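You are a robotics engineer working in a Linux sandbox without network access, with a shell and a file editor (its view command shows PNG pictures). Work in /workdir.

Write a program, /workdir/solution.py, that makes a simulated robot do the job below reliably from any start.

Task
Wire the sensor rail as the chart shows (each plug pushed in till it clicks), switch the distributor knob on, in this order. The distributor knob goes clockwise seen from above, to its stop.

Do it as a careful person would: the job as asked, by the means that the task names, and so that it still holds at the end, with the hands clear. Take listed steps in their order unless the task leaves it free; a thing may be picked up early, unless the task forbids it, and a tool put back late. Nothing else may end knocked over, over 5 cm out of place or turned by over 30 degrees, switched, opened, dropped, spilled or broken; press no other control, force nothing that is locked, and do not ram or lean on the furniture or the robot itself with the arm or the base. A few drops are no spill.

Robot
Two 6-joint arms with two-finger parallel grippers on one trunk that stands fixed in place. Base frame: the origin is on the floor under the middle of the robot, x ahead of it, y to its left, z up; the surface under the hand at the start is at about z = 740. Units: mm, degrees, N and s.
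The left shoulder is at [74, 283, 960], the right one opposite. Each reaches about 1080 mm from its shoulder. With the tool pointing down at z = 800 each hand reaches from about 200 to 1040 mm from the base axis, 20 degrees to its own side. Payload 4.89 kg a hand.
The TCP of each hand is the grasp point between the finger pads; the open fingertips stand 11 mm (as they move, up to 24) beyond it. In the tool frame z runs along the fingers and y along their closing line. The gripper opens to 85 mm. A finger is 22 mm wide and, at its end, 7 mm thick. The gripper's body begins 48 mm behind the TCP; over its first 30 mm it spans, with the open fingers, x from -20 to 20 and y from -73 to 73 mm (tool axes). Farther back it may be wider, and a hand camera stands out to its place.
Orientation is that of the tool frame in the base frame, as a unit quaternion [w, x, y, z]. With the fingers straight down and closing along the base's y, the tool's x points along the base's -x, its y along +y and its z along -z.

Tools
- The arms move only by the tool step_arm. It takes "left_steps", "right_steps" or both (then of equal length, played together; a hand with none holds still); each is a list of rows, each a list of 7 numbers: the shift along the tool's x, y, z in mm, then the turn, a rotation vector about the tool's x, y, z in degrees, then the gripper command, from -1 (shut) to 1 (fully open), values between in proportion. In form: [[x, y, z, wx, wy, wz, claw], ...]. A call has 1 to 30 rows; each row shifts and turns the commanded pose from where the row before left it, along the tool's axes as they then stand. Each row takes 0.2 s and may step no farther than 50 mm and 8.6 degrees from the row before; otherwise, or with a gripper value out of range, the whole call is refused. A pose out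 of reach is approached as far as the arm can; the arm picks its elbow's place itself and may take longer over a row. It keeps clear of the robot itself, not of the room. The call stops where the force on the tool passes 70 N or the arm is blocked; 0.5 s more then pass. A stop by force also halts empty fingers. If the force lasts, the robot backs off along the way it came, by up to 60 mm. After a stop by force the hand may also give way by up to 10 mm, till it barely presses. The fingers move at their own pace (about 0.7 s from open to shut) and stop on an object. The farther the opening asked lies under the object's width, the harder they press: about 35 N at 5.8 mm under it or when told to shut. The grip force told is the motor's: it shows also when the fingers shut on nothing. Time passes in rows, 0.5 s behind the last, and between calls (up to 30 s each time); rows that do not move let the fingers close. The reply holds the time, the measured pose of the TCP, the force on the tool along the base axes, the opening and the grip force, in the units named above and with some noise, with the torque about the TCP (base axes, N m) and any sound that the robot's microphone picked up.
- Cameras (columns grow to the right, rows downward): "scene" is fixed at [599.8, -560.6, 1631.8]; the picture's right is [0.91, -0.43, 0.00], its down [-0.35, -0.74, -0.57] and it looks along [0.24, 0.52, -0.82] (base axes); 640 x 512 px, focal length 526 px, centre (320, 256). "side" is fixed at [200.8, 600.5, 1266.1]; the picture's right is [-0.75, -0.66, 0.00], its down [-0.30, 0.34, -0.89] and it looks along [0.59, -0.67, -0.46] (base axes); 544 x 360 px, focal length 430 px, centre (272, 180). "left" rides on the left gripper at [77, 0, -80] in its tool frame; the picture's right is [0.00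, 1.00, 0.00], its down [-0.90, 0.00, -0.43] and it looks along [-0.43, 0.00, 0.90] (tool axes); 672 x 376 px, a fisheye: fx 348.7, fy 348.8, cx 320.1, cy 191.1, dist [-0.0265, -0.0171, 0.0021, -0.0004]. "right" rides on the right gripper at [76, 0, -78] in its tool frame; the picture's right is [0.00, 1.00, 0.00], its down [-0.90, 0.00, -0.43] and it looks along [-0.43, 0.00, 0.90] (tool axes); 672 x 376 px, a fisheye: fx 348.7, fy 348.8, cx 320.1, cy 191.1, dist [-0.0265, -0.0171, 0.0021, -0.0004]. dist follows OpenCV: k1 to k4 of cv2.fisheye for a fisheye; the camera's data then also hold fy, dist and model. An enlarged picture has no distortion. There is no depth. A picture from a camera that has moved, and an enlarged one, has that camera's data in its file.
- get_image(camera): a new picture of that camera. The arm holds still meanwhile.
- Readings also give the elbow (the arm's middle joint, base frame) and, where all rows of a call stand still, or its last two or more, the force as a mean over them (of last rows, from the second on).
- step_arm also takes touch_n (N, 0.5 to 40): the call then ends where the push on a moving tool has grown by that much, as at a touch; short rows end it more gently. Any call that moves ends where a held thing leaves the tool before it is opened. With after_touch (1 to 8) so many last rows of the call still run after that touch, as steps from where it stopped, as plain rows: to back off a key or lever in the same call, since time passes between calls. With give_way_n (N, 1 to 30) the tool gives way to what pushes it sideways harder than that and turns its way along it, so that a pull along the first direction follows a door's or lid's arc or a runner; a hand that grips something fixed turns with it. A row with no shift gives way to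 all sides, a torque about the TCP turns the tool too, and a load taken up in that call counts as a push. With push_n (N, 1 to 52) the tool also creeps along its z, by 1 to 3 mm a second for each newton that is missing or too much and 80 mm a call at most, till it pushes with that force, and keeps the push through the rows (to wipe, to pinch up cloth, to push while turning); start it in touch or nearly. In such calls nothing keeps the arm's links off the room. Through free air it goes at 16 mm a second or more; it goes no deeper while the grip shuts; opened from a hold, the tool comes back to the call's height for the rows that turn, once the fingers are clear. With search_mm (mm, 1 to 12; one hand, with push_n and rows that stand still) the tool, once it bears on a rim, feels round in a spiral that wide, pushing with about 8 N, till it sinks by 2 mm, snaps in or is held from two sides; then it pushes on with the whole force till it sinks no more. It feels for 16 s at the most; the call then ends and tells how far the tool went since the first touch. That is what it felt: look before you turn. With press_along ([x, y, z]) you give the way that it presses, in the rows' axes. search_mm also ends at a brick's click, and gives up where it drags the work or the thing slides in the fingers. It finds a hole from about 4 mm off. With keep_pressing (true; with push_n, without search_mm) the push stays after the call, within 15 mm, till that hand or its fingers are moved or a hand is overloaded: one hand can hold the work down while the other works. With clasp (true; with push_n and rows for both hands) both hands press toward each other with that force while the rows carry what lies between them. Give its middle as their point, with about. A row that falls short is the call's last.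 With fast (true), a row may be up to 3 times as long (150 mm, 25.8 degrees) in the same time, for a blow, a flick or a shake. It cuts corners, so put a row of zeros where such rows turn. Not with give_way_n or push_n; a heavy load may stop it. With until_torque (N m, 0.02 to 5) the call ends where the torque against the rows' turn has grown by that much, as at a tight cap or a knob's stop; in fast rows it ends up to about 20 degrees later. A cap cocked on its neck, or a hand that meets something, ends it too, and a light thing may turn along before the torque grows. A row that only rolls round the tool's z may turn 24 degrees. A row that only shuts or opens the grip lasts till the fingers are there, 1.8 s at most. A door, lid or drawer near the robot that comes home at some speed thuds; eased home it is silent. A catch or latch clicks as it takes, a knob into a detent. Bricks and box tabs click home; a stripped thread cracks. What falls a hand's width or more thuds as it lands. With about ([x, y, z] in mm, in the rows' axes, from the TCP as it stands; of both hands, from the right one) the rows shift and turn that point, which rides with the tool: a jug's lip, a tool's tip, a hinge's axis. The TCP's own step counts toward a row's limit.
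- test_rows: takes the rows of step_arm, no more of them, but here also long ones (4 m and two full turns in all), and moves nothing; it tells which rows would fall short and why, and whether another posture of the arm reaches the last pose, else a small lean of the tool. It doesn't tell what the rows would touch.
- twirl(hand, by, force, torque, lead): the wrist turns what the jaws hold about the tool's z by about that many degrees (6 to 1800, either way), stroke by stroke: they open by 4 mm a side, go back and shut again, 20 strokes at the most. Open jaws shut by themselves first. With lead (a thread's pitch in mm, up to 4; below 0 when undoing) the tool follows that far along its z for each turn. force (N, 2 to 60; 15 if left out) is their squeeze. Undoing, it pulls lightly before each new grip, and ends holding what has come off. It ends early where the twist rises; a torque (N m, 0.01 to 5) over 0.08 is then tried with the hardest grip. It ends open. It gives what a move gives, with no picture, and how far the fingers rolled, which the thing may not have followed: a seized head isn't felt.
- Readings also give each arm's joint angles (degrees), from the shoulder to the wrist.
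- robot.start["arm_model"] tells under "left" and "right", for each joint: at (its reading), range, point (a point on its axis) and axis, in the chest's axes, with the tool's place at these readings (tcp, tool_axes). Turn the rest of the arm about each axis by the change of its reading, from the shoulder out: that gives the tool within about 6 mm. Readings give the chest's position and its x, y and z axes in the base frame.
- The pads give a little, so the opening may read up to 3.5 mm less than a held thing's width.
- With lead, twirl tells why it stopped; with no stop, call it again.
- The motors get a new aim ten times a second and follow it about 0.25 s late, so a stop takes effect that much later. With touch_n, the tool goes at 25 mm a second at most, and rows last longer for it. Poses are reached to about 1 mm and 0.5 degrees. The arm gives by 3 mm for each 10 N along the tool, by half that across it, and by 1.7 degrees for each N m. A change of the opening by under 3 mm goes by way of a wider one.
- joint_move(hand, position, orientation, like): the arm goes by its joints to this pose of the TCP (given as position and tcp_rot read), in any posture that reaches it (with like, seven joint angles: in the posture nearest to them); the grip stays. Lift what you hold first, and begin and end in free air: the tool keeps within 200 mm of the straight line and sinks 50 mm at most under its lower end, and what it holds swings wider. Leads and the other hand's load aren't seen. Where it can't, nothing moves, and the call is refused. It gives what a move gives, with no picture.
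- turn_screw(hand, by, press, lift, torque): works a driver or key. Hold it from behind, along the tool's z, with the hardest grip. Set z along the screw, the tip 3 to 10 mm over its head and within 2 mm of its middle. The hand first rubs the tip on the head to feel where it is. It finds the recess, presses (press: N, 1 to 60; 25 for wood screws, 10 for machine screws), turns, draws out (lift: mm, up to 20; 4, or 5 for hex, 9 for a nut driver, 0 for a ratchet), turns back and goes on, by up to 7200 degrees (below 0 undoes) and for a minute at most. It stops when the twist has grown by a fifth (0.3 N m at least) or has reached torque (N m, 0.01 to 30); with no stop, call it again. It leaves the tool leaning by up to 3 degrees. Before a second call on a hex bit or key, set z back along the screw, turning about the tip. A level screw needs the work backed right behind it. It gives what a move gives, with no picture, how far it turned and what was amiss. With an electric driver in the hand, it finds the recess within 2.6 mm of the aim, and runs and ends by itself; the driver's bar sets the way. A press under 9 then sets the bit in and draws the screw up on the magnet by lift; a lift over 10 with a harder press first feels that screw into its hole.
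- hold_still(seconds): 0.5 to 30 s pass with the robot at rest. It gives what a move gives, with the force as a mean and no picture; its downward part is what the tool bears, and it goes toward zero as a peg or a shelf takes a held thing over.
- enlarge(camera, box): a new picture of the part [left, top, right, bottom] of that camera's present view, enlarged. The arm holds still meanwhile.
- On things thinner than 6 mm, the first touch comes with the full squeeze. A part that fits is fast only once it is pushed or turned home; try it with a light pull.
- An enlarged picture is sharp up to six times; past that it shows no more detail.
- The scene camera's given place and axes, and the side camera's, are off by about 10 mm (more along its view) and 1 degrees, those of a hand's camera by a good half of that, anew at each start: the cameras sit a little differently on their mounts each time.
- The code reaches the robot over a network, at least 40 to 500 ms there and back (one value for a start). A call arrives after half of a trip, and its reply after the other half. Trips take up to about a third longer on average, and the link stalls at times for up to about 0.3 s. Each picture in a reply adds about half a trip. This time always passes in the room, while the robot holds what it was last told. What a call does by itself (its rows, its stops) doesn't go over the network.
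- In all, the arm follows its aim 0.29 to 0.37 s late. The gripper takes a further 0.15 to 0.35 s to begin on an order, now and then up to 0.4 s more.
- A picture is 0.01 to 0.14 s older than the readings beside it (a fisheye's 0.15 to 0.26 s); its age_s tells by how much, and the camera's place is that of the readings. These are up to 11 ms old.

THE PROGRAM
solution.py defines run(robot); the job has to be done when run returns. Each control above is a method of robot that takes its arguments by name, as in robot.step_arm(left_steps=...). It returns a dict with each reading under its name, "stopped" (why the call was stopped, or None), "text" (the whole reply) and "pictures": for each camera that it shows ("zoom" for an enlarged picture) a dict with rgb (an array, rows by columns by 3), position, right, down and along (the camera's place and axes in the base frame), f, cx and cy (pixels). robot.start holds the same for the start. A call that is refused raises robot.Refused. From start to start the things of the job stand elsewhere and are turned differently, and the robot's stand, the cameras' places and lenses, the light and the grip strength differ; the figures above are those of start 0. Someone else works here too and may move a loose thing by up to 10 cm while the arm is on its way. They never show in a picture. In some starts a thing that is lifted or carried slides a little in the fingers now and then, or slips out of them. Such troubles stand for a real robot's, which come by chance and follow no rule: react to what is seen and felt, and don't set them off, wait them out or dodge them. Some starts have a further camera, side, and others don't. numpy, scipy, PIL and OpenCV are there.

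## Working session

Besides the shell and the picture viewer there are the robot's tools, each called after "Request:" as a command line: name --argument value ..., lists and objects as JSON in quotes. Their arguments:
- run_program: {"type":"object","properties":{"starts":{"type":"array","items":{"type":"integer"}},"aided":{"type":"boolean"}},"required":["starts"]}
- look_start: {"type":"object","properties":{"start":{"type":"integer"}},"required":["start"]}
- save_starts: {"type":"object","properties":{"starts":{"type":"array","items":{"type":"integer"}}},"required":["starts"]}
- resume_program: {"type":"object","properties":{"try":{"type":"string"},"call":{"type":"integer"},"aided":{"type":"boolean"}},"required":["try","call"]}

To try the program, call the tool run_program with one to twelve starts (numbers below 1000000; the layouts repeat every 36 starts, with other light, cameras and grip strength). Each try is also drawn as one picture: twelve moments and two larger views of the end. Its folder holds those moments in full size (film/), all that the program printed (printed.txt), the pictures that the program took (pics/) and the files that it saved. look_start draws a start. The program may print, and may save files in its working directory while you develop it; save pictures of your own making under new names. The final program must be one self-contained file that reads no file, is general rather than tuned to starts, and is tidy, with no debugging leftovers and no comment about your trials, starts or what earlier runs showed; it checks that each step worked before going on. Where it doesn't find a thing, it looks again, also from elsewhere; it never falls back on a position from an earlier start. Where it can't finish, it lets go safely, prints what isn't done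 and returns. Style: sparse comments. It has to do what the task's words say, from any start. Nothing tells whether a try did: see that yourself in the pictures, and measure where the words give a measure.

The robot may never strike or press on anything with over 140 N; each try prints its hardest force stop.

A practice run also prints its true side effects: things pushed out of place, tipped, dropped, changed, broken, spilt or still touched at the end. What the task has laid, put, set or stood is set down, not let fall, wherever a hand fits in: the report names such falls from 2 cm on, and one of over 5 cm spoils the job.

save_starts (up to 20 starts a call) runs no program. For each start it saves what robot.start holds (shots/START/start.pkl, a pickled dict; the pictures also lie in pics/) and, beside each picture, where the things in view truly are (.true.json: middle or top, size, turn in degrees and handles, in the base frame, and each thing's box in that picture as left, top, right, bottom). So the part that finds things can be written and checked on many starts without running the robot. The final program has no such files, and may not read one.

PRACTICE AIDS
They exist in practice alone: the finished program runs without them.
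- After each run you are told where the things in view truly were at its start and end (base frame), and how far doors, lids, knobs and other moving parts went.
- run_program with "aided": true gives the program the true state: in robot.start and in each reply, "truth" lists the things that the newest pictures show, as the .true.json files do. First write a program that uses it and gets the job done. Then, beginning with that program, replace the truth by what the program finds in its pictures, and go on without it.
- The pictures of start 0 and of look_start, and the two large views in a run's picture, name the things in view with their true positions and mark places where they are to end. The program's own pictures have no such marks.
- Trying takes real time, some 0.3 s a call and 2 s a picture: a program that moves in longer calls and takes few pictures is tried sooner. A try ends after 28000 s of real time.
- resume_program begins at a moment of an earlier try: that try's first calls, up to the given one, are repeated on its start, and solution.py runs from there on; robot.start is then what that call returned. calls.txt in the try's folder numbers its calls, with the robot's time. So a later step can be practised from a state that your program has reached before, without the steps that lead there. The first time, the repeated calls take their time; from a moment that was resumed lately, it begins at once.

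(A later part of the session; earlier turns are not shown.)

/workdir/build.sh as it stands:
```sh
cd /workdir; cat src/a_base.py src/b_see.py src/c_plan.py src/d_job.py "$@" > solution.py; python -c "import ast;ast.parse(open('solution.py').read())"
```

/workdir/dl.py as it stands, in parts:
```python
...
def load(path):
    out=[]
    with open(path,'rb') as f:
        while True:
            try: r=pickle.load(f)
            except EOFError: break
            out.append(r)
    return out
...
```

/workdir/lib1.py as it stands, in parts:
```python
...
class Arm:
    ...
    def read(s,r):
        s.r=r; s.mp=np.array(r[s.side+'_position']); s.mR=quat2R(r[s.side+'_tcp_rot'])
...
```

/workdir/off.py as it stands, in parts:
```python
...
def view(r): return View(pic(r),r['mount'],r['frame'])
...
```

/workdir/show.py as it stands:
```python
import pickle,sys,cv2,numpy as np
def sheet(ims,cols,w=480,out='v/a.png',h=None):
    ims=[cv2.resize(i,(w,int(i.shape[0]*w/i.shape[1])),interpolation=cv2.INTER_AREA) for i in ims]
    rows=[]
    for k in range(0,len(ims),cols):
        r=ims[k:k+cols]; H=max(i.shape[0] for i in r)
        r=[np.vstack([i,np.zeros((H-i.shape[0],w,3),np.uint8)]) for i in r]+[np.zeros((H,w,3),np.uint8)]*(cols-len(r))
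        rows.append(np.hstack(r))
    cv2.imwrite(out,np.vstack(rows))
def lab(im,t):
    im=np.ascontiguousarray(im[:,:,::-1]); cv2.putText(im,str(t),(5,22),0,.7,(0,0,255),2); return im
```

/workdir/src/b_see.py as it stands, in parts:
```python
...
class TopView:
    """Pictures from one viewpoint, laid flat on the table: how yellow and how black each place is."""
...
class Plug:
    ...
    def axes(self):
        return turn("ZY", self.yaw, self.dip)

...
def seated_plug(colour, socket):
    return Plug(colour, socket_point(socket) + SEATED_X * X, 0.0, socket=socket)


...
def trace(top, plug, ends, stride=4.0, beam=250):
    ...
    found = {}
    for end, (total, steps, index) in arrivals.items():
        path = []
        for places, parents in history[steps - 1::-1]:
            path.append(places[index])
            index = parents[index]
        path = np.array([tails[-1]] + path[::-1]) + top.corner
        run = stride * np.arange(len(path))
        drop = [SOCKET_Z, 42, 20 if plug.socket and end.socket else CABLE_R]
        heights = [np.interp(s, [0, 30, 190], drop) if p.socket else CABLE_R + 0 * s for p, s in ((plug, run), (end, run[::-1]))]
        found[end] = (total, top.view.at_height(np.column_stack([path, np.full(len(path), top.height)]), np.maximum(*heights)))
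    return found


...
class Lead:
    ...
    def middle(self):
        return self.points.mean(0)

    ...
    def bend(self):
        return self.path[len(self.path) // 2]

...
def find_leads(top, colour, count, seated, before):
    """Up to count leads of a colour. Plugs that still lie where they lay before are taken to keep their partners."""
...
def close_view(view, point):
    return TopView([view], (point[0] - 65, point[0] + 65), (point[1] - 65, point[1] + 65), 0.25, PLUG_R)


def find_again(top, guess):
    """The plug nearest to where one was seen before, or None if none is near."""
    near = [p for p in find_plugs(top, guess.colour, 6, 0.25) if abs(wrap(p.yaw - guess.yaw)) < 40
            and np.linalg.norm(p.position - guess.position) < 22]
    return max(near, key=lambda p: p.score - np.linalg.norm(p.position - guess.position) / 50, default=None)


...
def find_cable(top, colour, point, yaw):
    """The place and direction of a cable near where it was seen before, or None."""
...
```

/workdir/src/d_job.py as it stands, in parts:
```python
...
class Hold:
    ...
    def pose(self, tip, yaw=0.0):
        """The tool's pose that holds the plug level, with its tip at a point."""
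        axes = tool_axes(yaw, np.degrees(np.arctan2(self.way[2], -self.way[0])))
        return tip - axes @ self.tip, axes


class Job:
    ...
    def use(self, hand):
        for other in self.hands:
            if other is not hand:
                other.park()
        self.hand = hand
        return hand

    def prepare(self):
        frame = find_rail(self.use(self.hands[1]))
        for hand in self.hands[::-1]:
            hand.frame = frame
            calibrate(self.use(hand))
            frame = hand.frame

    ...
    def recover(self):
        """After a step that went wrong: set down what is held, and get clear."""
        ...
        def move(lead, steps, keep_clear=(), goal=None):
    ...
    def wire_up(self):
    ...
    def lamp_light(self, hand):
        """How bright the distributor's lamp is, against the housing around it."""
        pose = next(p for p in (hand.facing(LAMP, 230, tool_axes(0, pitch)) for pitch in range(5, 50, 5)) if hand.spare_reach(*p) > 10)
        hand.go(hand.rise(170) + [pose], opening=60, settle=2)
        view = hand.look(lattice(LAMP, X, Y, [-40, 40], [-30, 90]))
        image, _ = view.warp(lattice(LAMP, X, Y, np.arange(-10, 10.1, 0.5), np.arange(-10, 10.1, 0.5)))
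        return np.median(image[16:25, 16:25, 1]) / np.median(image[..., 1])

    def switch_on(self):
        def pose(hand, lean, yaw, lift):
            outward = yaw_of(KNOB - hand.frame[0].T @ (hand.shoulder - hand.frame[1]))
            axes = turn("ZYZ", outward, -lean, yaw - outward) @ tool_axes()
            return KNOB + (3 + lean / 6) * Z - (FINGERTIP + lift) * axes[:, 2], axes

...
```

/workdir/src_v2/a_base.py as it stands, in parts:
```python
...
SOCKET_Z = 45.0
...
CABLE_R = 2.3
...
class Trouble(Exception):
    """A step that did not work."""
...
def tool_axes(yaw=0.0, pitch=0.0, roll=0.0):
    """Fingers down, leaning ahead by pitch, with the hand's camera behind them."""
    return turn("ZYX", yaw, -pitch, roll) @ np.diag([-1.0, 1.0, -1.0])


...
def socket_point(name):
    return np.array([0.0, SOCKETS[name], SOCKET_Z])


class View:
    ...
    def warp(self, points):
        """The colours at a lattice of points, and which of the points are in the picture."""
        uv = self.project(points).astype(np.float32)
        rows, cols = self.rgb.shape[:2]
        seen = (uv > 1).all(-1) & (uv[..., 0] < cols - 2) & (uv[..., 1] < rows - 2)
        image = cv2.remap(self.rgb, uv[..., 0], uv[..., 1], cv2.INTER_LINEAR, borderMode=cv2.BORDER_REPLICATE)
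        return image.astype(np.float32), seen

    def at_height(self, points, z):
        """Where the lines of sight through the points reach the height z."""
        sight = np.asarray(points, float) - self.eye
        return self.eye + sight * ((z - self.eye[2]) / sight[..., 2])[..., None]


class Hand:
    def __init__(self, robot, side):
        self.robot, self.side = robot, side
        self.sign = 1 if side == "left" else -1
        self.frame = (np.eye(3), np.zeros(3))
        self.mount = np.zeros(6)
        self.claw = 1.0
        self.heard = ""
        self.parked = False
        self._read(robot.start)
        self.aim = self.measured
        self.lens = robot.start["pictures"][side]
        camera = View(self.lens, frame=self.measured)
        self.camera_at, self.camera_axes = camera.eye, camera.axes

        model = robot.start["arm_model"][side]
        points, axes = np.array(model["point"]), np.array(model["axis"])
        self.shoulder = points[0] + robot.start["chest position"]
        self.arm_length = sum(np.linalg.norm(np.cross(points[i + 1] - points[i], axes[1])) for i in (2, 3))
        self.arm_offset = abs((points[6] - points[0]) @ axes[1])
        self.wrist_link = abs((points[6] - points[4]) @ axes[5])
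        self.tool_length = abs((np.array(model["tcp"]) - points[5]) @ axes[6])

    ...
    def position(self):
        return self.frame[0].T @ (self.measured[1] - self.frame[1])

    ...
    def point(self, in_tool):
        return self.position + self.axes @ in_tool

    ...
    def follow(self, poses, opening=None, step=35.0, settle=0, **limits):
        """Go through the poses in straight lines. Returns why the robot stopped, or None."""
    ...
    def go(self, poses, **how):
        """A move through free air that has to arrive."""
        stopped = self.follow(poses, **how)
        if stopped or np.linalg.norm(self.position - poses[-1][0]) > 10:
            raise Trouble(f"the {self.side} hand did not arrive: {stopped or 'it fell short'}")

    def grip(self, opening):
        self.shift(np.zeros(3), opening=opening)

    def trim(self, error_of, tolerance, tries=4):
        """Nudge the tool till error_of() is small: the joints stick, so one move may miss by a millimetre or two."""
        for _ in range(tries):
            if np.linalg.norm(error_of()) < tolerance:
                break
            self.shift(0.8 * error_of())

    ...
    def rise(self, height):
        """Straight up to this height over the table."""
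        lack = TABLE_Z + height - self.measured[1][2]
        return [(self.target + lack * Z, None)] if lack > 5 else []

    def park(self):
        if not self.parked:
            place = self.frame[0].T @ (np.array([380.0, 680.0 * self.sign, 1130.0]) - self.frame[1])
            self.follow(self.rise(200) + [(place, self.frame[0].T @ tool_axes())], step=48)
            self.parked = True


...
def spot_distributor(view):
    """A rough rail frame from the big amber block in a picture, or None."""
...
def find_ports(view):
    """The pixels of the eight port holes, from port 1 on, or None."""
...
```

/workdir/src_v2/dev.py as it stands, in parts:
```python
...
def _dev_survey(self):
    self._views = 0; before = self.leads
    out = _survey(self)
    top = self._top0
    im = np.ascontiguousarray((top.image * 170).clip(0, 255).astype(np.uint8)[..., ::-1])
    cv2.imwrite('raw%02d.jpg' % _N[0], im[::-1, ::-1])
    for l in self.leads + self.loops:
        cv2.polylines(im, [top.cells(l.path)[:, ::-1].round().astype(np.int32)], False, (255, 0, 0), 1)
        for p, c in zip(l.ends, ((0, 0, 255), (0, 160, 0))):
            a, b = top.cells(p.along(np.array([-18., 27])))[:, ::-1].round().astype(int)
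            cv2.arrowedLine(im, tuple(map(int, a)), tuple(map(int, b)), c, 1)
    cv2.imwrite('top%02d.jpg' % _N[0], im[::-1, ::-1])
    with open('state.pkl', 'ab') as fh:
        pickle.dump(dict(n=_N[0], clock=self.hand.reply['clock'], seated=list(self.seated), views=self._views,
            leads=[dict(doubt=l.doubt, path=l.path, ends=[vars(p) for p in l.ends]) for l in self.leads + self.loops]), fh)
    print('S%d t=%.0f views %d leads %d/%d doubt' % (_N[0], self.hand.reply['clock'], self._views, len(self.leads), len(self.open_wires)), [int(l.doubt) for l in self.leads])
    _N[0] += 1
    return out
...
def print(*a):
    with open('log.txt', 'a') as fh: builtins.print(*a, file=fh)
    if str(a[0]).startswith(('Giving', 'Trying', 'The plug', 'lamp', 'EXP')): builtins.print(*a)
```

```bash
cd /workdir; python - <<'E'
def sub(path, a, b):
    s=open(path).read(); assert s.count(a)==1, (s.count(a), a); open(path,'w').write(s.replace(a,b))
D='src/d_job.py'
s=open(D).read()
i=s.index("        self.use(hand)\n        for _ in range(3):")
s=s[:i]+'''        unlit = self.lamp_light(self.use(hand))
        for _ in range(3):
            hand.go([pose(hand, lean, 45, 60), pose(hand, lean, 45, 25)], opening=34)
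            hand.trim(lambda: pose(hand, lean, 45, 25)[0] - hand.position, 1.0)
            hand.follow([pose(hand, lean, 45, 0)], step=3, touch_n=6)
            hand.grip(10)
            at_stop = hand.follow([pose(hand, lean, yaw, 0) for yaw in range(42, -79, -3)], until_torque=0.4)
            hand.move(hand.position, hand.axes, opening=30)
            hand.follow([(hand.target - 60 * hand.axes[:, 2], None)], step=15)
            if at_stop and self.lamp_light(hand) > 1.8 * unlit:
                return
        raise Trouble("the knob did not reach its stop with the lamp lit")


def run(robot):
    job = Job(robot)
    try:
        job.prepare()
        job.wire_up()
        job.switch_on()
        print("The rail is wired and the distributor is on.")
    except (Trouble, robot.Refused) as trouble:
        job.recover()
        missing = [f"the lead from {a} to {b}" for a, b, _ in job.open_wires] + ["switching the distributor on"]
        print(f"Giving up: {trouble}. Not done: {', '.join(missing)}.")
    job.hand.park()
    for hand in job.hands:
        hand.go_home()
'''
open(D,'w').write(s)
A='src/a_base.py'
sub(A,"        self.aim = self.measured\n        self.lens","        self.aim = self.home = self.measured\n        self.lens")
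sub(A,'''    def park(self):
        if not self.parked:
            place = self.frame[0].T @ (np.array([380.0, 680.0 * self.sign, 1130.0]) - self.frame[1])
            self.follow(self.rise(200) + [(place, self.frame[0].T @ tool_axes())], step=48)
            self.parked = True
''','''    def withdraw(self, axes, place):
        """Up and away to a pose given in the base frame."""
        self.follow(self.rise(200) + [(self.frame[0].T @ (place - self.frame[1]), self.frame[0].T @ axes)], step=48)

    def park(self):
        if not self.parked:
            self.withdraw(tool_axes(), np.array([380.0, 680.0 * self.sign, 1130.0]))
            self.parked = True
''')
sub(D,"        hand.go_home()","        hand.withdraw(*hand.home)")
sub('src/b_see.py','''        drop = [SOCKET_Z, 42, 20 if plug.socket and end.socket else CABLE_R]
        heights = [np.interp(s, [0, 30, 190], drop) if p.socket else CABLE_R + 0 * s for p, s in ((plug, run), (end, run[::-1]))]
        found[end] = (total, top.view.at_height(np.column_stack([path, np.full(len(path), top.height)]), np.maximum(*heights)))
''','''        heights = np.full(len(path), CABLE_R)
        if plug.socket or end.socket:
            heights = np.interp(run if plug.socket else run[::-1], [0, 30, 190], [SOCKET_Z, 42, CABLE_R])
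        found[end] = (total, top.view.at_height(np.column_stack([path, np.full(len(path), top.height)]), heights))
''')
# dev wrapper
s=open('src/dev.py').read()
s=s.replace("top.image * 170","_image(top) * 170")
s+='''
_tv = TopView.__init__
def _dev_tv(self, views, *a, **k):
    _tv(self, views, *a, **k); self.views = views
TopView.__init__ = _dev_tv
def _image(top):
    out = np.zeros(top.ground.shape, np.float32)
    for v in top.views:
        im, seen = v.warp(top.ground)
        light = im[seen & (top.ground[..., 0] > -280) & (top.ground[..., 0] < 0)]
        if len(light) > 100: out[seen] = (im / np.median(light[light.sum(1) >= np.median(light.sum(1))], axis=0))[seen]
    return out
def _after(owner, name, say):
    f = owner[name] if isinstance(owner, dict) else getattr(owner, name)
    def g(*a, **k):
        r = f(*a, **k); say(r, *a, **k); return r
    owner.__setitem__(name, g) if isinstance(owner, dict) else setattr(owner, name, g)
def _before(owner, name, say):
    f = getattr(owner, name)
    def g(*a, **k):
        say(*a, **k); return f(*a, **k)
    setattr(owner, name, g)
_after(globals(), 'fit_plug', lambda p, *a: print("  fit", p.position.round(1), round(p.yaw), round(p.dip), round(p.score, 2)))
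_before(Job, 'plug_in', lambda s, lead, p, socket: print("plug", p.colour, p.position.round(), round(p.yaw), "->", socket))
_before(Job, 'drag', lambda s, lead, p, socket: print("drag", p.colour, p.position.round(), round(p.yaw)))
_before(Job, 'put_down', lambda s, h, hold, p: print("  down", p.position.round(), round(p.yaw)))
_before(Job, 'take_cable', lambda s, h, lead, i, pt, yaw: print("relay" if len(lead.loose) == 2 else "  cable", lead.colour, lead.middle[:2].round(), "at", 4 * (i - len(lead.path) // 2), "->", s.moves and s.moves[-1].bend[:2].round()))
_before(Job, 'feel_seated', lambda s, plugs: plugs and print("feel", [p.socket for p in plugs]))
_after(Job, 'push_in', lambda ok, s, h, hold, socket: print("  insert", socket, (h.point(hold.tip) - socket_point(socket)).round(1), ok, h.reply['stopped'] and h.reply['stopped'][:60]))
_after(Job, 'lamp_light', lambda v, s, h: print("lamp", round(float(v), 2)))
def _say_plan(r, *a):
    import sys
    if sys._getframe(2).f_code.co_name == 'plan':
        print("plan", round(r[0], 2), [(s.wire[0], source and int(source.middle[1]), "" if s.lead is source else int(s.lead.middle[1]), [int(lead.middle[1]) for lead in aside]) for source, s, aside in r[1]])
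_after(Planner, 'plan', _say_plan)
'''
s=s.replace("('Giving', 'Trying', 'The plug', 'lamp', 'EXP')","('Giving', 'Trying', 'The ', 'EXP')")
open('src/dev.py','w').write(s)
E
./build.sh src/dev.py; cat brief.py | head -30; python - <<'E'
import sys; sys.path.insert(0,'/workdir')
import os; os.chdir('/workdir')
from off import *
L=load('runs/019_start35/log.pkl'); r=[r for r in L if r['tag']=='view_from'][0]
v=view(r)
for val in (0,128,255):
    v.rgb=np.full_like(v.rgb,val)
    top=TopView([v],(-420,110),(-620,620))
    print(val, find_leads(top,'yellow',4,[],[]), find_leads(top,'black',2,[seated_plug('black','LIFT')],[]), find_ports(v), spot_distributor(v))
    c=close_view(v,np.array([-100,-400.,7])); print(find_again(c,Plug('black',np.array([-100,-400.,7]),0)), find_cable(c,'black',np.array([-100,-400.,2]),0))
E
```

```text
import sys,re
out=''
for l in open(sys.argv[1]+('/log.txt' if __import__('os').path.exists(sys.argv[1]+'/log.txt') else '/printed.txt')):
    l=re.sub(r'\s+',' ',l.strip()).replace('[ ','[').replace('. 7.]',']').replace('. ',' ').replace('yellow','Y').replace('black','B')
    if l.startswith('S') and ' t=' in l: m=re.match(r'(S\d+) t=(\d+) views (\d) leads (\S+)',l); out+='\n%s %s v%s %s'%m.groups()
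    elif l.startswith('fit'): out+='' if ' 7 ]' in l else ' |'+l
    elif l.startswith('insert') and 'snap' in l: out+=' OK'
    elif l.startswith('plan'): out+=' |plan '+l.split()[1]+' '+','.join(x[:2] for x in re.findall(r"\('(\w+)'",l))
    else: out+=' |'+l.replace('bring ','').replace('Trying again: ','!')
print(out)
0 [] [] None None
None None
128 [] [] None None
None None
255 [] [] None None
None None<string>:441: RuntimeWarning: invalid value encountered in divide
```

Request:
run_program --starts '[110,111,113,114,116,117,118,119,120,122]' --aided false

```text
start 110: the program ran to its end; ended at 881 s after 334 calls; force stops 0; side effects: none; picture: runs/020_start110/film.png
truly, at the start (base frame, mm): yellow lead middle [693.0, 198.0, 743.0]; yellow plug middle [813.0, 221.0, 747.0], turned 65.0 degrees; yellow plug middle [808.0, 159.0, 747.0], turned -76.0 degrees; yellow lead middle [572.0, 10.0, 743.0]; yellow plug middle [689.0, 46.0, 747.0], turned 89.0 degrees; yellow plug middle [692.0, -16.0, 747.0], turned -87.0 degrees; black lead middle [686.0, 75.0, 744.0]; black plug middle [800.0, 115.0, 747.0], turned -83.0 degrees; black plug middle [804.0, 53.0, 747.0], turned 94.0 degrees; black lead middle [708.0, -358.0, 743.0]; black plug middle [812.0, -295.0, 747.0], turned 85.0 degrees; black plug middle [830.0, -355.0, 747.0], turned -56.0 degrees; yellow lead middle [632.0, 281.0, 743.0]; yellow plug middle [744.0, 330.0, 747.0], turned 78.0 degrees; yellow plug middle [753.0, 269.0, 747.0], turned -63.0 degrees; yellow lead middle [601.0, -226.0, 743.0]
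truly, at the end (base frame, mm): yellow lead middle [710.0, 177.0, 764.0]; yellow plug middle [823.0, 230.0, 785.0], turned -82.0 degrees; yellow plug middle [823.0, 105.0, 785.0], turned 85.0 degrees; yellow lead middle [709.0, -168.0, 763.0]; yellow plug middle [823.0, -105.0, 785.0], turned -90.0 degrees; yellow plug middle [822.0, -230.0, 784.0], turned -70.0 degrees; black lead middle [715.0, 81.0, 764.0]; black plug middle [823.0, 170.0, 785.0], turned -59.0 degrees; black plug middle [823.0, -15.0, 785.0], turned 77.0 degrees; black lead middle [715.0, -78.0, 763.0]; black plug middle [823.0, 15.0, 785.0], turned -90.0 degrees; black plug middle [822.0, -170.0, 784.0], turned -48.0 degrees; yellow lead middle [720.0, 175.0, 765.0]; yellow plug middle [823.0, 290.0, 785.0], turned -89.0 degrees; yellow plug middle [823.0, 75.0, 785.0], turned -88.0 degrees; yellow lead middle [724.0, -169.0, 764.0]
The rail is wired and the distributor is on.

start 111: the program ran to its end; ended at 1411 s after 563 calls; force stops 0; side effects: none; picture: runs/020_start111/film.png
truly, at the start (base frame, mm): yellow lead middle [703.0, 119.0, 746.0]; yellow plug middle [800.0, 193.0, 747.0], turned 113.0 degrees; yellow plug middle [828.0, 129.0, 747.0], turned -141.0 degrees; yellow lead middle [736.0, -117.0, 743.0]; yellow plug middle [858.0, -108.0, 747.0], turned 59.0 degrees; yellow plug middle [846.0, -169.0, 747.0], turned -82.0 degrees; black lead middle [718.0, 106.0, 744.0]; black plug middle [833.0, 64.0, 747.0], turned 58.0 degrees; black plug middle [793.0, 8.0, 747.0], turned 50.0 degrees; black lead middle [668.0, -427.0, 743.0]; black plug middle [767.0, -355.0, 747.0], turned 90.0 degrees; black plug middle [789.0, -413.0, 747.0], turned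 -51.0 degrees; yellow lead middle [590.0, 213.0, 742.0]; yellow plug middle [700.0, 267.0, 747.0], turned -78.0 degrees; yellow plug middle [712.0, 206.0, 747.0], turned -78.0 degrees; yellow lead middle [661.0, -184.0, 743.0]
truly, at the end (base frame, mm): yellow lead middle [769.0, 132.0, 763.0]; yellow plug middle [873.0, 240.0, 785.0], turned -41.0 degrees; yellow plug middle [873.0, 25.0, 785.0], turned 85.0 degrees; yellow lead middle [775.0, -218.0, 763.0]; yellow plug middle [872.0, -95.0, 784.0], turned -45.0 degrees; yellow plug middle [873.0, -340.0, 785.0], turned 88.0 degrees; black lead middle [765.0, -128.0, 763.0]; black plug middle [873.0, -35.0, 785.0], turned -88.0 degrees; black plug middle [873.0, -220.0, 785.0], turned -61.0 degrees; black lead middle [765.0, 25.0, 765.0]; black plug middle [873.0, 120.0, 785.0], turned -92.0 degrees; black plug middle [873.0, -65.0, 785.0], turned -75.0 degrees; yellow lead middle [759.0, 116.0, 763.0]; yellow plug middle [873.0, 180.0, 785.0], turned -87.0 degrees; yellow plug middle [873.0, 55.0, 785.0], turned 75.0 degrees; yellow lead middle [759.0, -216.0, 764.0]
Trying again: the plug's outline could not be made out.
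Trying again: the fingers met something on their way down.
Trying again: the plug is not where it was.
The rail is wired and the distributor is on.

start 113: the program ran to its end; ended at 871 s after 345 calls; force stops 0; side effects: none; picture: runs/020_start113/film.png
truly, at the start (base frame, mm): yellow lead middle [674.0, 106.0, 743.0]; yellow plug middle [795.0, 119.0, 747.0], turned 60.0 degrees; yellow plug middle [786.0, 57.0, 747.0], turned -81.0 degrees; yellow lead middle [667.0, -136.0, 743.0]; yellow plug middle [787.0, -118.0, 747.0], turned 62.0 degrees; yellow plug middle [780.0, -180.0, 747.0], turned -78.0 degrees; black lead middle [649.0, -13.0, 743.0]; black plug middle [769.0, 7.0, 747.0], turned 64.0 degrees; black plug middle [764.0, -55.0, 747.0], turned -77.0 degrees; black lead middle [588.0, -337.0, 743.0]; black plug middle [709.0, -394.0, 747.0], turned -121.0 degrees; black plug middle [647.0, -429.0, 747.0], turned 55.0 degrees; yellow lead middle [677.0, 261.0, 743.0]; yellow plug middle [791.0, 303.0, 747.0], turned 74.0 degrees; yellow plug middle [797.0, 241.0, 747.0], turned -67.0 degrees; yellow lead middle [600.0, -291.0, 746.0]
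truly, at the end (base frame, mm): yellow lead middle [709.0, 68.0, 763.0]; yellow plug middle [823.0, 130.0, 784.0], turned -52.0 degrees; yellow plug middle [823.0, 5.0, 784.0], turned 81.0 degrees; yellow lead middle [725.0, -268.0, 764.0]; yellow plug middle [823.0, -145.0, 785.0], turned -89.0 degrees; yellow plug middle [823.0, -390.0, 785.0], turned -66.0 degrees; black lead middle [715.0, -178.0, 764.0]; black plug middle [823.0, -85.0, 785.0], turned -90.0 degrees; black plug middle [823.0, -270.0, 785.0], turned 90.0 degrees; black lead middle [610.0, -328.0, 743.0]; black plug middle [720.0, -375.0, 747.0], turned 56.0 degrees; black plug middle [708.0, -389.0, 747.0], turned -110.0 degrees; yellow lead middle [677.0, 261.0, 743.0]; yellow plug middle [791.0, 303.0, 747.0], turned 74.0 degrees; yellow plug middle [797.0, 241.0, 747.0], turned -67.0 degrees; yellow lead middle [623.0, -491.0, 745.0]
Trying again: the cable is not where it was.
Trying again: the fingers met something on their way down.
Trying again: a cable lies in the fingers' way.
Trying again: a cable lies in the fingers' way.
Trying again: the lead cannot be lifted.
Trying again: the plug cannot be grasped.
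Trying again: the plug cannot be grasped.
Trying again: the plug cannot be grasped.
Trying again: the plug cannot be grasped.
Trying again: the plug cannot be grasped.
Trying again: the plug cannot be grasped.
Trying again: the plug cannot be grasped.
Trying again: the plug cannot be grasped.
Trying again: the plug cannot be grasped.
Trying again: the plug cannot be grasped.
Giving up: the wiring could not be finished. Not done: the lead from CLAMP to PORT 2, the lead from LIFT to PORT 5, the lead from PART to PORT 8, switching the distributor on.

start 114: the program ran to its end; ended at 911 s after 329 calls; force stops 0; side effects: none; picture: runs/020_start114/film.png
truly, at the start (base frame, mm): yellow lead middle [551.0, 127.0, 743.0]; yellow plug middle [679.0, 132.0, 747.0], turned 80.0 degrees; yellow plug middle [651.0, 63.0, 747.0], turned 94.0 degrees; yellow lead middle [617.0, -66.0, 743.0]; yellow plug middle [739.0, -75.0, 747.0], turned 50.0 degrees; yellow plug middle [718.0, -134.0, 747.0], turned -91.0 degrees; black lead middle [656.0, 70.0, 743.0]; black plug middle [777.0, 95.0, 747.0], turned 85.0 degrees; black plug middle [772.0, 33.0, 747.0], turned 87.0 degrees; black lead middle [704.0, -380.0, 743.0]; black plug middle [826.0, -378.0, 747.0], turned 75.0 degrees; black plug middle [811.0, -438.0, 747.0], turned -94.0 degrees; yellow lead middle [568.0, 192.0, 744.0]; yellow plug middle [672.0, 253.0, 747.0], turned 108.0 degrees; yellow plug middle [686.0, 210.0, 747.0], turned -69.0 degrees; yellow lead middle [685.0, -281.0, 743.0]
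truly, at the end (base frame, mm): yellow lead middle [709.0, 117.0, 765.0]; yellow plug middle [823.0, 180.0, 785.0], turned -90.0 degrees; yellow plug middle [823.0, 55.0, 785.0], turned -102.0 degrees; yellow lead middle [725.0, -218.0, 763.0]; yellow plug middle [823.0, -95.0, 785.0], turned -90.0 degrees; yellow plug middle [822.0, -340.0, 784.0], turned -11.0 degrees; black lead middle [715.0, 28.0, 764.0]; black plug middle [823.0, 120.0, 785.0], turned 75.0 degrees; black plug middle [823.0, -65.0, 785.0], turned 89.0 degrees; black lead middle [715.0, -128.0, 763.0]; black plug middle [823.0, -35.0, 785.0], turned -89.0 degrees; black plug middle [823.0, -220.0, 785.0], turned 64.0 degrees; yellow lead middle [719.0, 131.0, 765.0]; yellow plug middle [823.0, 240.0, 785.0], turned -90.0 degrees; yellow plug middle [823.0, 25.0, 785.0], turned -90.0 degrees; yellow lead middle [709.0, -218.0, 762.0]
The rail is wired and the distributor is on.

start 116: the program ran to its end; ended at 934 s after 375 calls; force stops 0; side effects: none; picture: runs/020_start116/film.png
truly, at the start (base frame, mm): yellow lead middle [681.0, 55.0, 743.0]; yellow plug middle [790.0, 110.0, 747.0], turned -76.0 degrees; yellow plug middle [802.0, 49.0, 747.0], turned 100.0 degrees; yellow lead middle [654.0, -172.0, 743.0]; yellow plug middle [758.0, -107.0, 747.0], turned 86.0 degrees; yellow plug middle [776.0, -167.0, 747.0], turned -55.0 degrees; black lead middle [603.0, 0.0, 744.0]; black plug middle [723.0, 11.0, 747.0], turned 88.0 degrees; black plug middle [716.0, -52.0, 747.0], turned 79.0 degrees; black lead middle [702.0, -335.0, 744.0]; black plug middle [818.0, -373.0, 747.0], turned -122.0 degrees; black plug middle [784.0, -424.0, 747.0], turned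 -123.0 degrees; yellow lead middle [704.0, 311.0, 743.0]; yellow plug middle [816.0, 264.0, 747.0], turned 31.0 degrees; yellow plug middle [778.0, 215.0, 747.0], turned -110.0 degrees; yellow lead middle [625.0, -293.0, 743.0]
truly, at the end (base frame, mm): yellow lead middle [709.0, 64.0, 763.0]; yellow plug middle [823.0, 130.0, 785.0], turned 62.0 degrees; yellow plug middle [823.0, 5.0, 785.0], turned -85.0 degrees; yellow lead middle [722.0, -270.0, 768.0]; yellow plug middle [822.0, -147.0, 785.0], turned -83.0 degrees; yellow plug middle [823.0, -390.0, 785.0], turned -78.0 degrees; black lead middle [715.0, -178.0, 764.0]; black plug middle [823.0, -85.0, 785.0], turned -88.0 degrees; black plug middle [823.0, -270.0, 785.0], turned 9.0 degrees; black lead middle [714.0, -23.0, 763.0]; black plug middle [823.0, 70.0, 784.0], turned -55.0 degrees; black plug middle [823.0, -115.0, 785.0], turned 89.0 degrees; yellow lead middle [717.0, 81.0, 768.0]; yellow plug middle [823.0, 190.0, 785.0], turned -85.0 degrees; yellow plug middle [823.0, -25.0, 785.0], turned 60.0 degrees; yellow lead middle [709.0, -269.0, 762.0]
The rail is wired and the distributor is on.

start 117: the program ran to its end; ended at 801 s after 306 calls; force stops 0; side effects: none; picture: runs/020_start117/film.png
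truly, at the start (base frame, mm): yellow lead middle [601.0, 122.0, 743.0]; yellow plug middle [722.0, 150.0, 747.0], turned 82.0 degrees; yellow plug middle [716.0, 88.0, 747.0], turned -84.0 degrees; yellow lead middle [550.0, -158.0, 743.0]; yellow plug middle [662.0, -109.0, 747.0], turned 78.0 degrees; yellow plug middle [671.0, -170.0, 747.0], turned -63.0 degrees; black lead middle [577.0, -20.0, 743.0]; black plug middle [695.0, 12.0, 747.0], turned 69.0 degrees; black plug middle [695.0, -50.0, 747.0], turned -72.0 degrees; black lead middle [586.0, -405.0, 743.0]; black plug middle [707.0, -394.0, 747.0], turned 59.0 degrees; black plug middle [697.0, -455.0, 747.0], turned -82.0 degrees; yellow lead middle [499.0, 224.0, 743.0]; yellow plug middle [621.0, 221.0, 747.0], turned 74.0 degrees; yellow plug middle [604.0, 162.0, 747.0], turned -103.0 degrees; yellow lead middle [595.0, -281.0, 743.0]
truly, at the end (base frame, mm): yellow lead middle [660.0, 61.0, 764.0]; yellow plug middle [773.0, 130.0, 785.0], turned -90.0 degrees; yellow plug middle [773.0, 5.0, 785.0], turned -28.0 degrees; yellow lead middle [675.0, -267.0, 763.0]; yellow plug middle [773.0, -145.0, 785.0], turned -87.0 degrees; yellow plug middle [772.0, -390.0, 784.0], turned -38.0 degrees; black lead middle [665.0, -179.0, 765.0]; black plug middle [773.0, -85.0, 785.0], turned -90.0 degrees; black plug middle [772.0, -270.0, 785.0], turned 141.0 degrees; black lead middle [665.0, -23.0, 764.0]; black plug middle [773.0, 70.0, 785.0], turned 78.0 degrees; black plug middle [773.0, -115.0, 785.0], turned 89.0 degrees; yellow lead middle [668.0, 81.0, 768.0]; yellow plug middle [773.0, 190.0, 785.0], turned -90.0 degrees; yellow plug middle [773.0, -25.0, 784.0], turned -48.0 degrees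; yellow lead middle [659.0, -268.0, 763.0]
The rail is wired and the distributor is on.

start 118: the program ran to its end; ended at 959 s after 387 calls; force stops 0; side effects: none; picture: runs/020_start118/film.png
truly, at the start (base frame, mm): yellow lead middle [636.0, 9.0, 743.0]; yellow plug middle [732.0, 85.0, 747.0], turned 93.0 degrees; yellow plug middle [757.0, 28.0, 747.0], turned -48.0 degrees; yellow lead middle [607.0, -248.0, 743.0]; yellow plug middle [720.0, -201.0, 747.0], turned 77.0 degrees; yellow plug middle [728.0, -263.0, 747.0], turned -64.0 degrees; black lead middle [563.0, -80.0, 743.0]; black plug middle [684.0, -64.0, 747.0], turned 62.0 degrees; black plug middle [677.0, -125.0, 747.0], turned -79.0 degrees; black lead middle [618.0, -430.0, 744.0]; black plug middle [744.0, -423.0, 747.0], turned -95.0 degrees; black plug middle [725.0, -476.0, 747.0], turned -99.0 degrees; yellow lead middle [580.0, 204.0, 743.0]; yellow plug middle [702.0, 212.0, 747.0], turned 58.0 degrees; yellow plug middle [690.0, 152.0, 747.0], turned -83.0 degrees; yellow lead middle [596.0, -391.0, 744.0]
truly, at the end (base frame, mm): yellow lead middle [659.0, 17.0, 762.0]; yellow plug middle [773.0, 80.0, 785.0], turned -87.0 degrees; yellow plug middle [773.0, -45.0, 785.0], turned -26.0 degrees; yellow lead middle [659.0, -325.0, 766.0]; yellow plug middle [773.0, -255.0, 785.0], turned -88.0 degrees; yellow plug middle [772.0, -380.0, 784.0], turned 39.0 degrees; black lead middle [664.0, -230.0, 765.0]; black plug middle [773.0, -136.0, 785.0], turned -85.0 degrees; black plug middle [773.0, -320.0, 785.0], turned -58.0 degrees; black lead middle [664.0, -72.0, 768.0]; black plug middle [773.0, -165.0, 785.0], turned -93.0 degrees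; black plug middle [773.0, 20.0, 784.0], turned 95.0 degrees; yellow lead middle [668.0, 31.0, 769.0]; yellow plug middle [773.0, 140.0, 785.0], turned -88.0 degrees; yellow plug middle [773.0, -75.0, 785.0], turned -50.0 degrees; yellow lead middle [674.0, -312.0, 768.0]
The rail is wired and the distributor is on.

start 119: the program ran to its end; ended at 861 s after 347 calls; force stops 0; side effects: none; picture: runs/020_start119/film.png
truly, at the start (base frame, mm): yellow lead middle [490.0, 24.0, 742.0]; yellow plug middle [612.0, 35.0, 747.0], turned 111.0 degrees; yellow plug middle [602.0, -26.0, 747.0], turned -99.0 degrees; yellow lead middle [586.0, -159.0, 743.0]; yellow plug middle [707.0, -152.0, 747.0], turned 58.0 degrees; yellow plug middle [695.0, -212.0, 747.0], turned -83.0 degrees; black lead middle [641.0, 44.0, 743.0]; black plug middle [763.0, 45.0, 747.0], turned -97.0 degrees; black plug middle [748.0, -15.0, 747.0], turned 68.0 degrees; black lead middle [581.0, -472.0, 743.0]; black plug middle [691.0, -417.0, 747.0], turned 81.0 degrees; black plug middle [703.0, -478.0, 747.0], turned -60.0 degrees; yellow lead middle [573.0, 155.0, 743.0]; yellow plug middle [655.0, 245.0, 747.0], turned 102.0 degrees; yellow plug middle [689.0, 193.0, 747.0], turned -39.0 degrees; yellow lead middle [632.0, -362.0, 743.0]
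truly, at the end (base frame, mm): yellow lead middle [659.0, 67.0, 764.0]; yellow plug middle [773.0, 130.0, 785.0], turned -90.0 degrees; yellow plug middle [773.0, 5.0, 785.0], turned -86.0 degrees; yellow lead middle [659.0, -268.0, 763.0]; yellow plug middle [773.0, -205.0, 785.0], turned -89.0 degrees; yellow plug middle [773.0, -330.0, 785.0], turned 31.0 degrees; black lead middle [664.0, -22.0, 763.0]; black plug middle [773.0, 70.0, 784.0], turned -72.0 degrees; black plug middle [773.0, -115.0, 785.0], turned 78.0 degrees; black lead middle [665.0, -179.0, 763.0]; black plug middle [773.0, -85.0, 785.0], turned -89.0 degrees; black plug middle [773.0, -270.0, 785.0], turned -58.0 degrees; yellow lead middle [669.0, 82.0, 764.0]; yellow plug middle [773.0, 190.0, 785.0], turned -88.0 degrees; yellow plug middle [773.0, -25.0, 784.0], turned -61.0 degrees; yellow lead middle [675.0, -268.0, 763.0]
Trying again: the cable is not where it was.
The rail is wired and the distributor is on.

start 120: the program ran to its end; ended at 1059 s after 413 calls; force stops 0; side effects: none; picture: runs/020_start120/film.png
truly, at the start (base frame, mm): yellow lead middle [617.0, 199.0, 743.0]; yellow plug middle [739.0, 191.0, 747.0], turned 71.0 degrees; yellow plug middle [719.0, 132.0, 747.0], turned -103.0 degrees; yellow lead middle [703.0, -133.0, 743.0]; yellow plug middle [792.0, -53.0, 747.0], turned 116.0 degrees; yellow plug middle [824.0, -106.0, 747.0], turned -49.0 degrees; black lead middle [659.0, 27.0, 743.0]; black plug middle [767.0, 85.0, 747.0], turned 82.0 degrees; black plug middle [781.0, 25.0, 747.0], turned -59.0 degrees; black lead middle [692.0, -341.0, 743.0]; black plug middle [797.0, -279.0, 747.0], turned 85.0 degrees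; black plug middle [814.0, -338.0, 747.0], turned -56.0 degrees; yellow lead middle [620.0, 368.0, 743.0]; yellow plug middle [739.0, 345.0, 747.0], turned 64.0 degrees; yellow plug middle [713.0, 289.0, 747.0], turned 61.0 degrees; yellow lead middle [633.0, -228.0, 743.0]
truly, at the end (base frame, mm): yellow lead middle [767.0, 149.0, 759.0]; yellow plug middle [873.0, 230.0, 785.0], turned -88.0 degrees; yellow plug middle [872.0, 105.0, 785.0], turned -73.0 degrees; yellow lead middle [759.0, -161.0, 763.0]; yellow plug middle [872.0, -105.0, 784.0], turned -34.0 degrees; yellow plug middle [873.0, -230.0, 785.0], turned 88.0 degrees; black lead middle [765.0, 77.0, 763.0]; black plug middle [873.0, 170.0, 785.0], turned -84.0 degrees; black plug middle [873.0, -15.0, 785.0], turned 70.0 degrees; black lead middle [765.0, -76.0, 763.0]; black plug middle [873.0, 15.0, 785.0], turned -76.0 degrees; black plug middle [873.0, -170.0, 785.0], turned 84.0 degrees; yellow lead middle [768.0, 181.0, 766.0]; yellow plug middle [873.0, 290.0, 785.0], turned -89.0 degrees; yellow plug middle [873.0, 75.0, 785.0], turned -27.0 degrees; yellow lead middle [775.0, -167.0, 766.0]
Trying again: a cable lies in the fingers' way.
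Trying again: neither the plug nor its cable can be grasped.
Trying again: a cable lies in the fingers' way.
Trying again: a cable lies in the fingers' way.
Trying again: a cable lies in the fingers' way.
Trying again: a cable lies in the fingers' way.
Trying again: a cable lies in the fingers' way.
The rail is wired and the distributor is on.

start 122: the program ran to its end; ended at 1096 s after 404 calls; force stops 0; side effects: none; picture: runs/020_start122/film.png
truly, at the start (base frame, mm): yellow lead middle [492.0, 40.0, 743.0]; yellow plug middle [607.0, 82.0, 747.0], turned 89.0 degrees; yellow plug middle [612.0, 20.0, 747.0], turned -78.0 degrees; yellow lead middle [589.0, -135.0, 743.0]; yellow plug middle [705.0, -171.0, 747.0], turned -57.0 degrees; yellow plug middle [673.0, -224.0, 747.0], turned 57.0 degrees; black lead middle [526.0, -114.0, 744.0]; black plug middle [614.0, -33.0, 747.0], turned -66.0 degrees; black plug middle [648.0, -89.0, 747.0], turned -70.0 degrees; black lead middle [514.0, -460.0, 743.0]; black plug middle [636.0, -468.0, 747.0], turned 50.0 degrees; black plug middle [616.0, -527.0, 747.0], turned -91.0 degrees; yellow lead middle [607.0, 221.0, 743.0]; yellow plug middle [729.0, 217.0, 747.0], turned 53.0 degrees; yellow plug middle [711.0, 158.0, 747.0], turned -88.0 degrees; yellow lead middle [473.0, -261.0, 743.0]
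truly, at the end (base frame, mm): yellow lead middle [619.0, 33.0, 763.0]; yellow plug middle [723.0, 140.0, 784.0], turned -49.0 degrees; yellow plug middle [723.0, -75.0, 785.0], turned 90.0 degrees; yellow lead middle [609.0, -314.0, 763.0]; yellow plug middle [723.0, -255.0, 785.0], turned 18.0 degrees; yellow plug middle [723.0, -380.0, 785.0], turned 85.0 degrees; black lead middle [615.0, -228.0, 762.0]; black plug middle [723.0, -135.0, 785.0], turned -86.0 degrees; black plug middle [723.0, -320.0, 784.0], turned -51.0 degrees; black lead middle [615.0, -73.0, 763.0]; black plug middle [723.0, 20.0, 784.0], turned -61.0 degrees; black plug middle [723.0, -165.0, 785.0], turned 89.0 degrees; yellow lead middle [609.0, 16.0, 764.0]; yellow plug middle [723.0, 80.0, 785.0], turned -88.0 degrees; yellow plug middle [723.0, -45.0, 784.0], turned -49.0 degrees; yellow lead middle [624.0, -320.0, 763.0]
Trying again: a cable lies in the fingers' way.
The rail is wired and the distributor is on.
```

```bash
cd /workdir; sed -i "s/elif l.startswith('insert') and 'snap' in l/elif l.startswith('insert') and 'True' in l/" brief.py; python brief.py runs/020_start113 | cut -c1-220 | head -24; cat tops.py
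```

```text
S0 68 v1 6/6 |plan 6.84 TO,PA,EJ,LI,CL,ST |relay Y [-205 -182.] at 44 -> [-287 -402.]
S1 142 v2 6/6 |plan 5.66 TO,EJ,CL,LI,ST,PA |plug Y [-54 -77] 12 -> TOOL OK
S2 197 v1 6/6 |plug Y [-60 -54] 48 -> PORT 6 OK
S3 251 v2 5/5 |plan 5.38 EJ,CL,LI,ST,PA |plug B [-74 48] 0 -> EJECT OK
S4 325 v2 5/5 |plug B [-66 55] 48 -> PORT 4 OK
S5 389 v2 4/4 |plan 5.18 ST,LI,CL,PA |plug Y [-42 220] -12 -> STOP OK
S6 456 v2 4/4 |plug Y [-18 185] 0 -> PORT 1 OK
S7 517 v2 3/3 |plan 5.11 LI,CL,PA |relay B [-217 -231.] at -8 -> [-287 118.] |!the cable is not where it was.
S8 539 v1 3/3 |plan 5.19 LI,CL,PA |relay B [-219 -232.] at 20 -> [-287 98.] |!the fingers met something on their way down.
S9 566 v1 3/3 |plan 5.19 LI,CL,PA |relay B [-218 -233.] at 36 -> [-317 118.] |!a cable lies in the fingers' way.
S10 596 v2 3/3 |plan 5.14 LI,CL,PA |relay B [-214 -234.] at -24 -> [-317 -22.] |!a cable lies in the fingers' way.
S11 625 v2 3/3 |plan 5.97 LI,CL,PA |!the lead cannot be lifted.
S12 651 v2 3/3 |plan 15.42 LI,CL,PA |plug B [-297 -214] 144 -> LIFT |!the plug cannot be grasped.
S13 677 v2 3/3 |plan 15.38 LI,CL,PA |plug B [-297 -216] 144 -> LIFT |!the plug cannot be grasped.
S14 693 v1 3/3 |plan 15.92 LI,CL,PA |plug B [-300 -216] 144 -> LIFT |!the plug cannot be grasped.
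S15 712 v2 3/3 |plan 15.34 LI,CL,PA |plug B [-295 -216] 144 -> LIFT |!the plug cannot be grasped.
S16 739 v2 3/3 |plan 15.4 LI,CL,PA |plug B [-295 -216] 144 -> LIFT |!the plug cannot be grasped.
S17 765 v2 3/3 |plan 15.4 LI,CL,PA |plug B [-297 -214] 144 -> LIFT |!the plug cannot be grasped.
S18 780 v1 3/3 |plan 15.94 LI,CL,PA |plug B [-300 -216] 144 -> LIFT |!the plug cannot be grasped.
S19 803 v2 3/3 |plan 15.26 LI,CL,PA |plug B [-297 -216] 144 -> LIFT |!the plug cannot be grasped.
S20 832 v2 3/3 |plan 15.5 LI,CL,PA |plug B [-297 -214] 144 -> LIFT |!the plug cannot be grasped.
S21 849 v1 3/3 |plan 15.64 LI,CL,PA |plug B [-300 -216] 144 -> LIFT |!the plug cannot be grasped. |Giving up: the wiring could not be finished Not done: the lead from CLAMP to PORT 2, the lead from LIFT to PORT 5, the le
import sys,glob
from show import *
d=sys.argv[1]; ks=[int(k) for k in sys.argv[2].split(',')] if len(sys.argv)>2 and sys.argv[2]!='all' else range(len(glob.glob(d+'/top*.jpg')))
pre=sys.argv[4] if len(sys.argv)>4 else 'top'
ims=[lab(cv2.imread(f'{d}/{pre}{k:02d}.jpg')[50:480,120:1120,::-1],k) for k in ks]
cols=int(sys.argv[3]) if len(sys.argv)>3 else 2
sheet(ims,cols,w=min(1000,1800//cols))
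```

```bash
cd /workdir; python tops.py runs/020_start113 0,1,6,7,8,12 2
```

```text
(no output)
```

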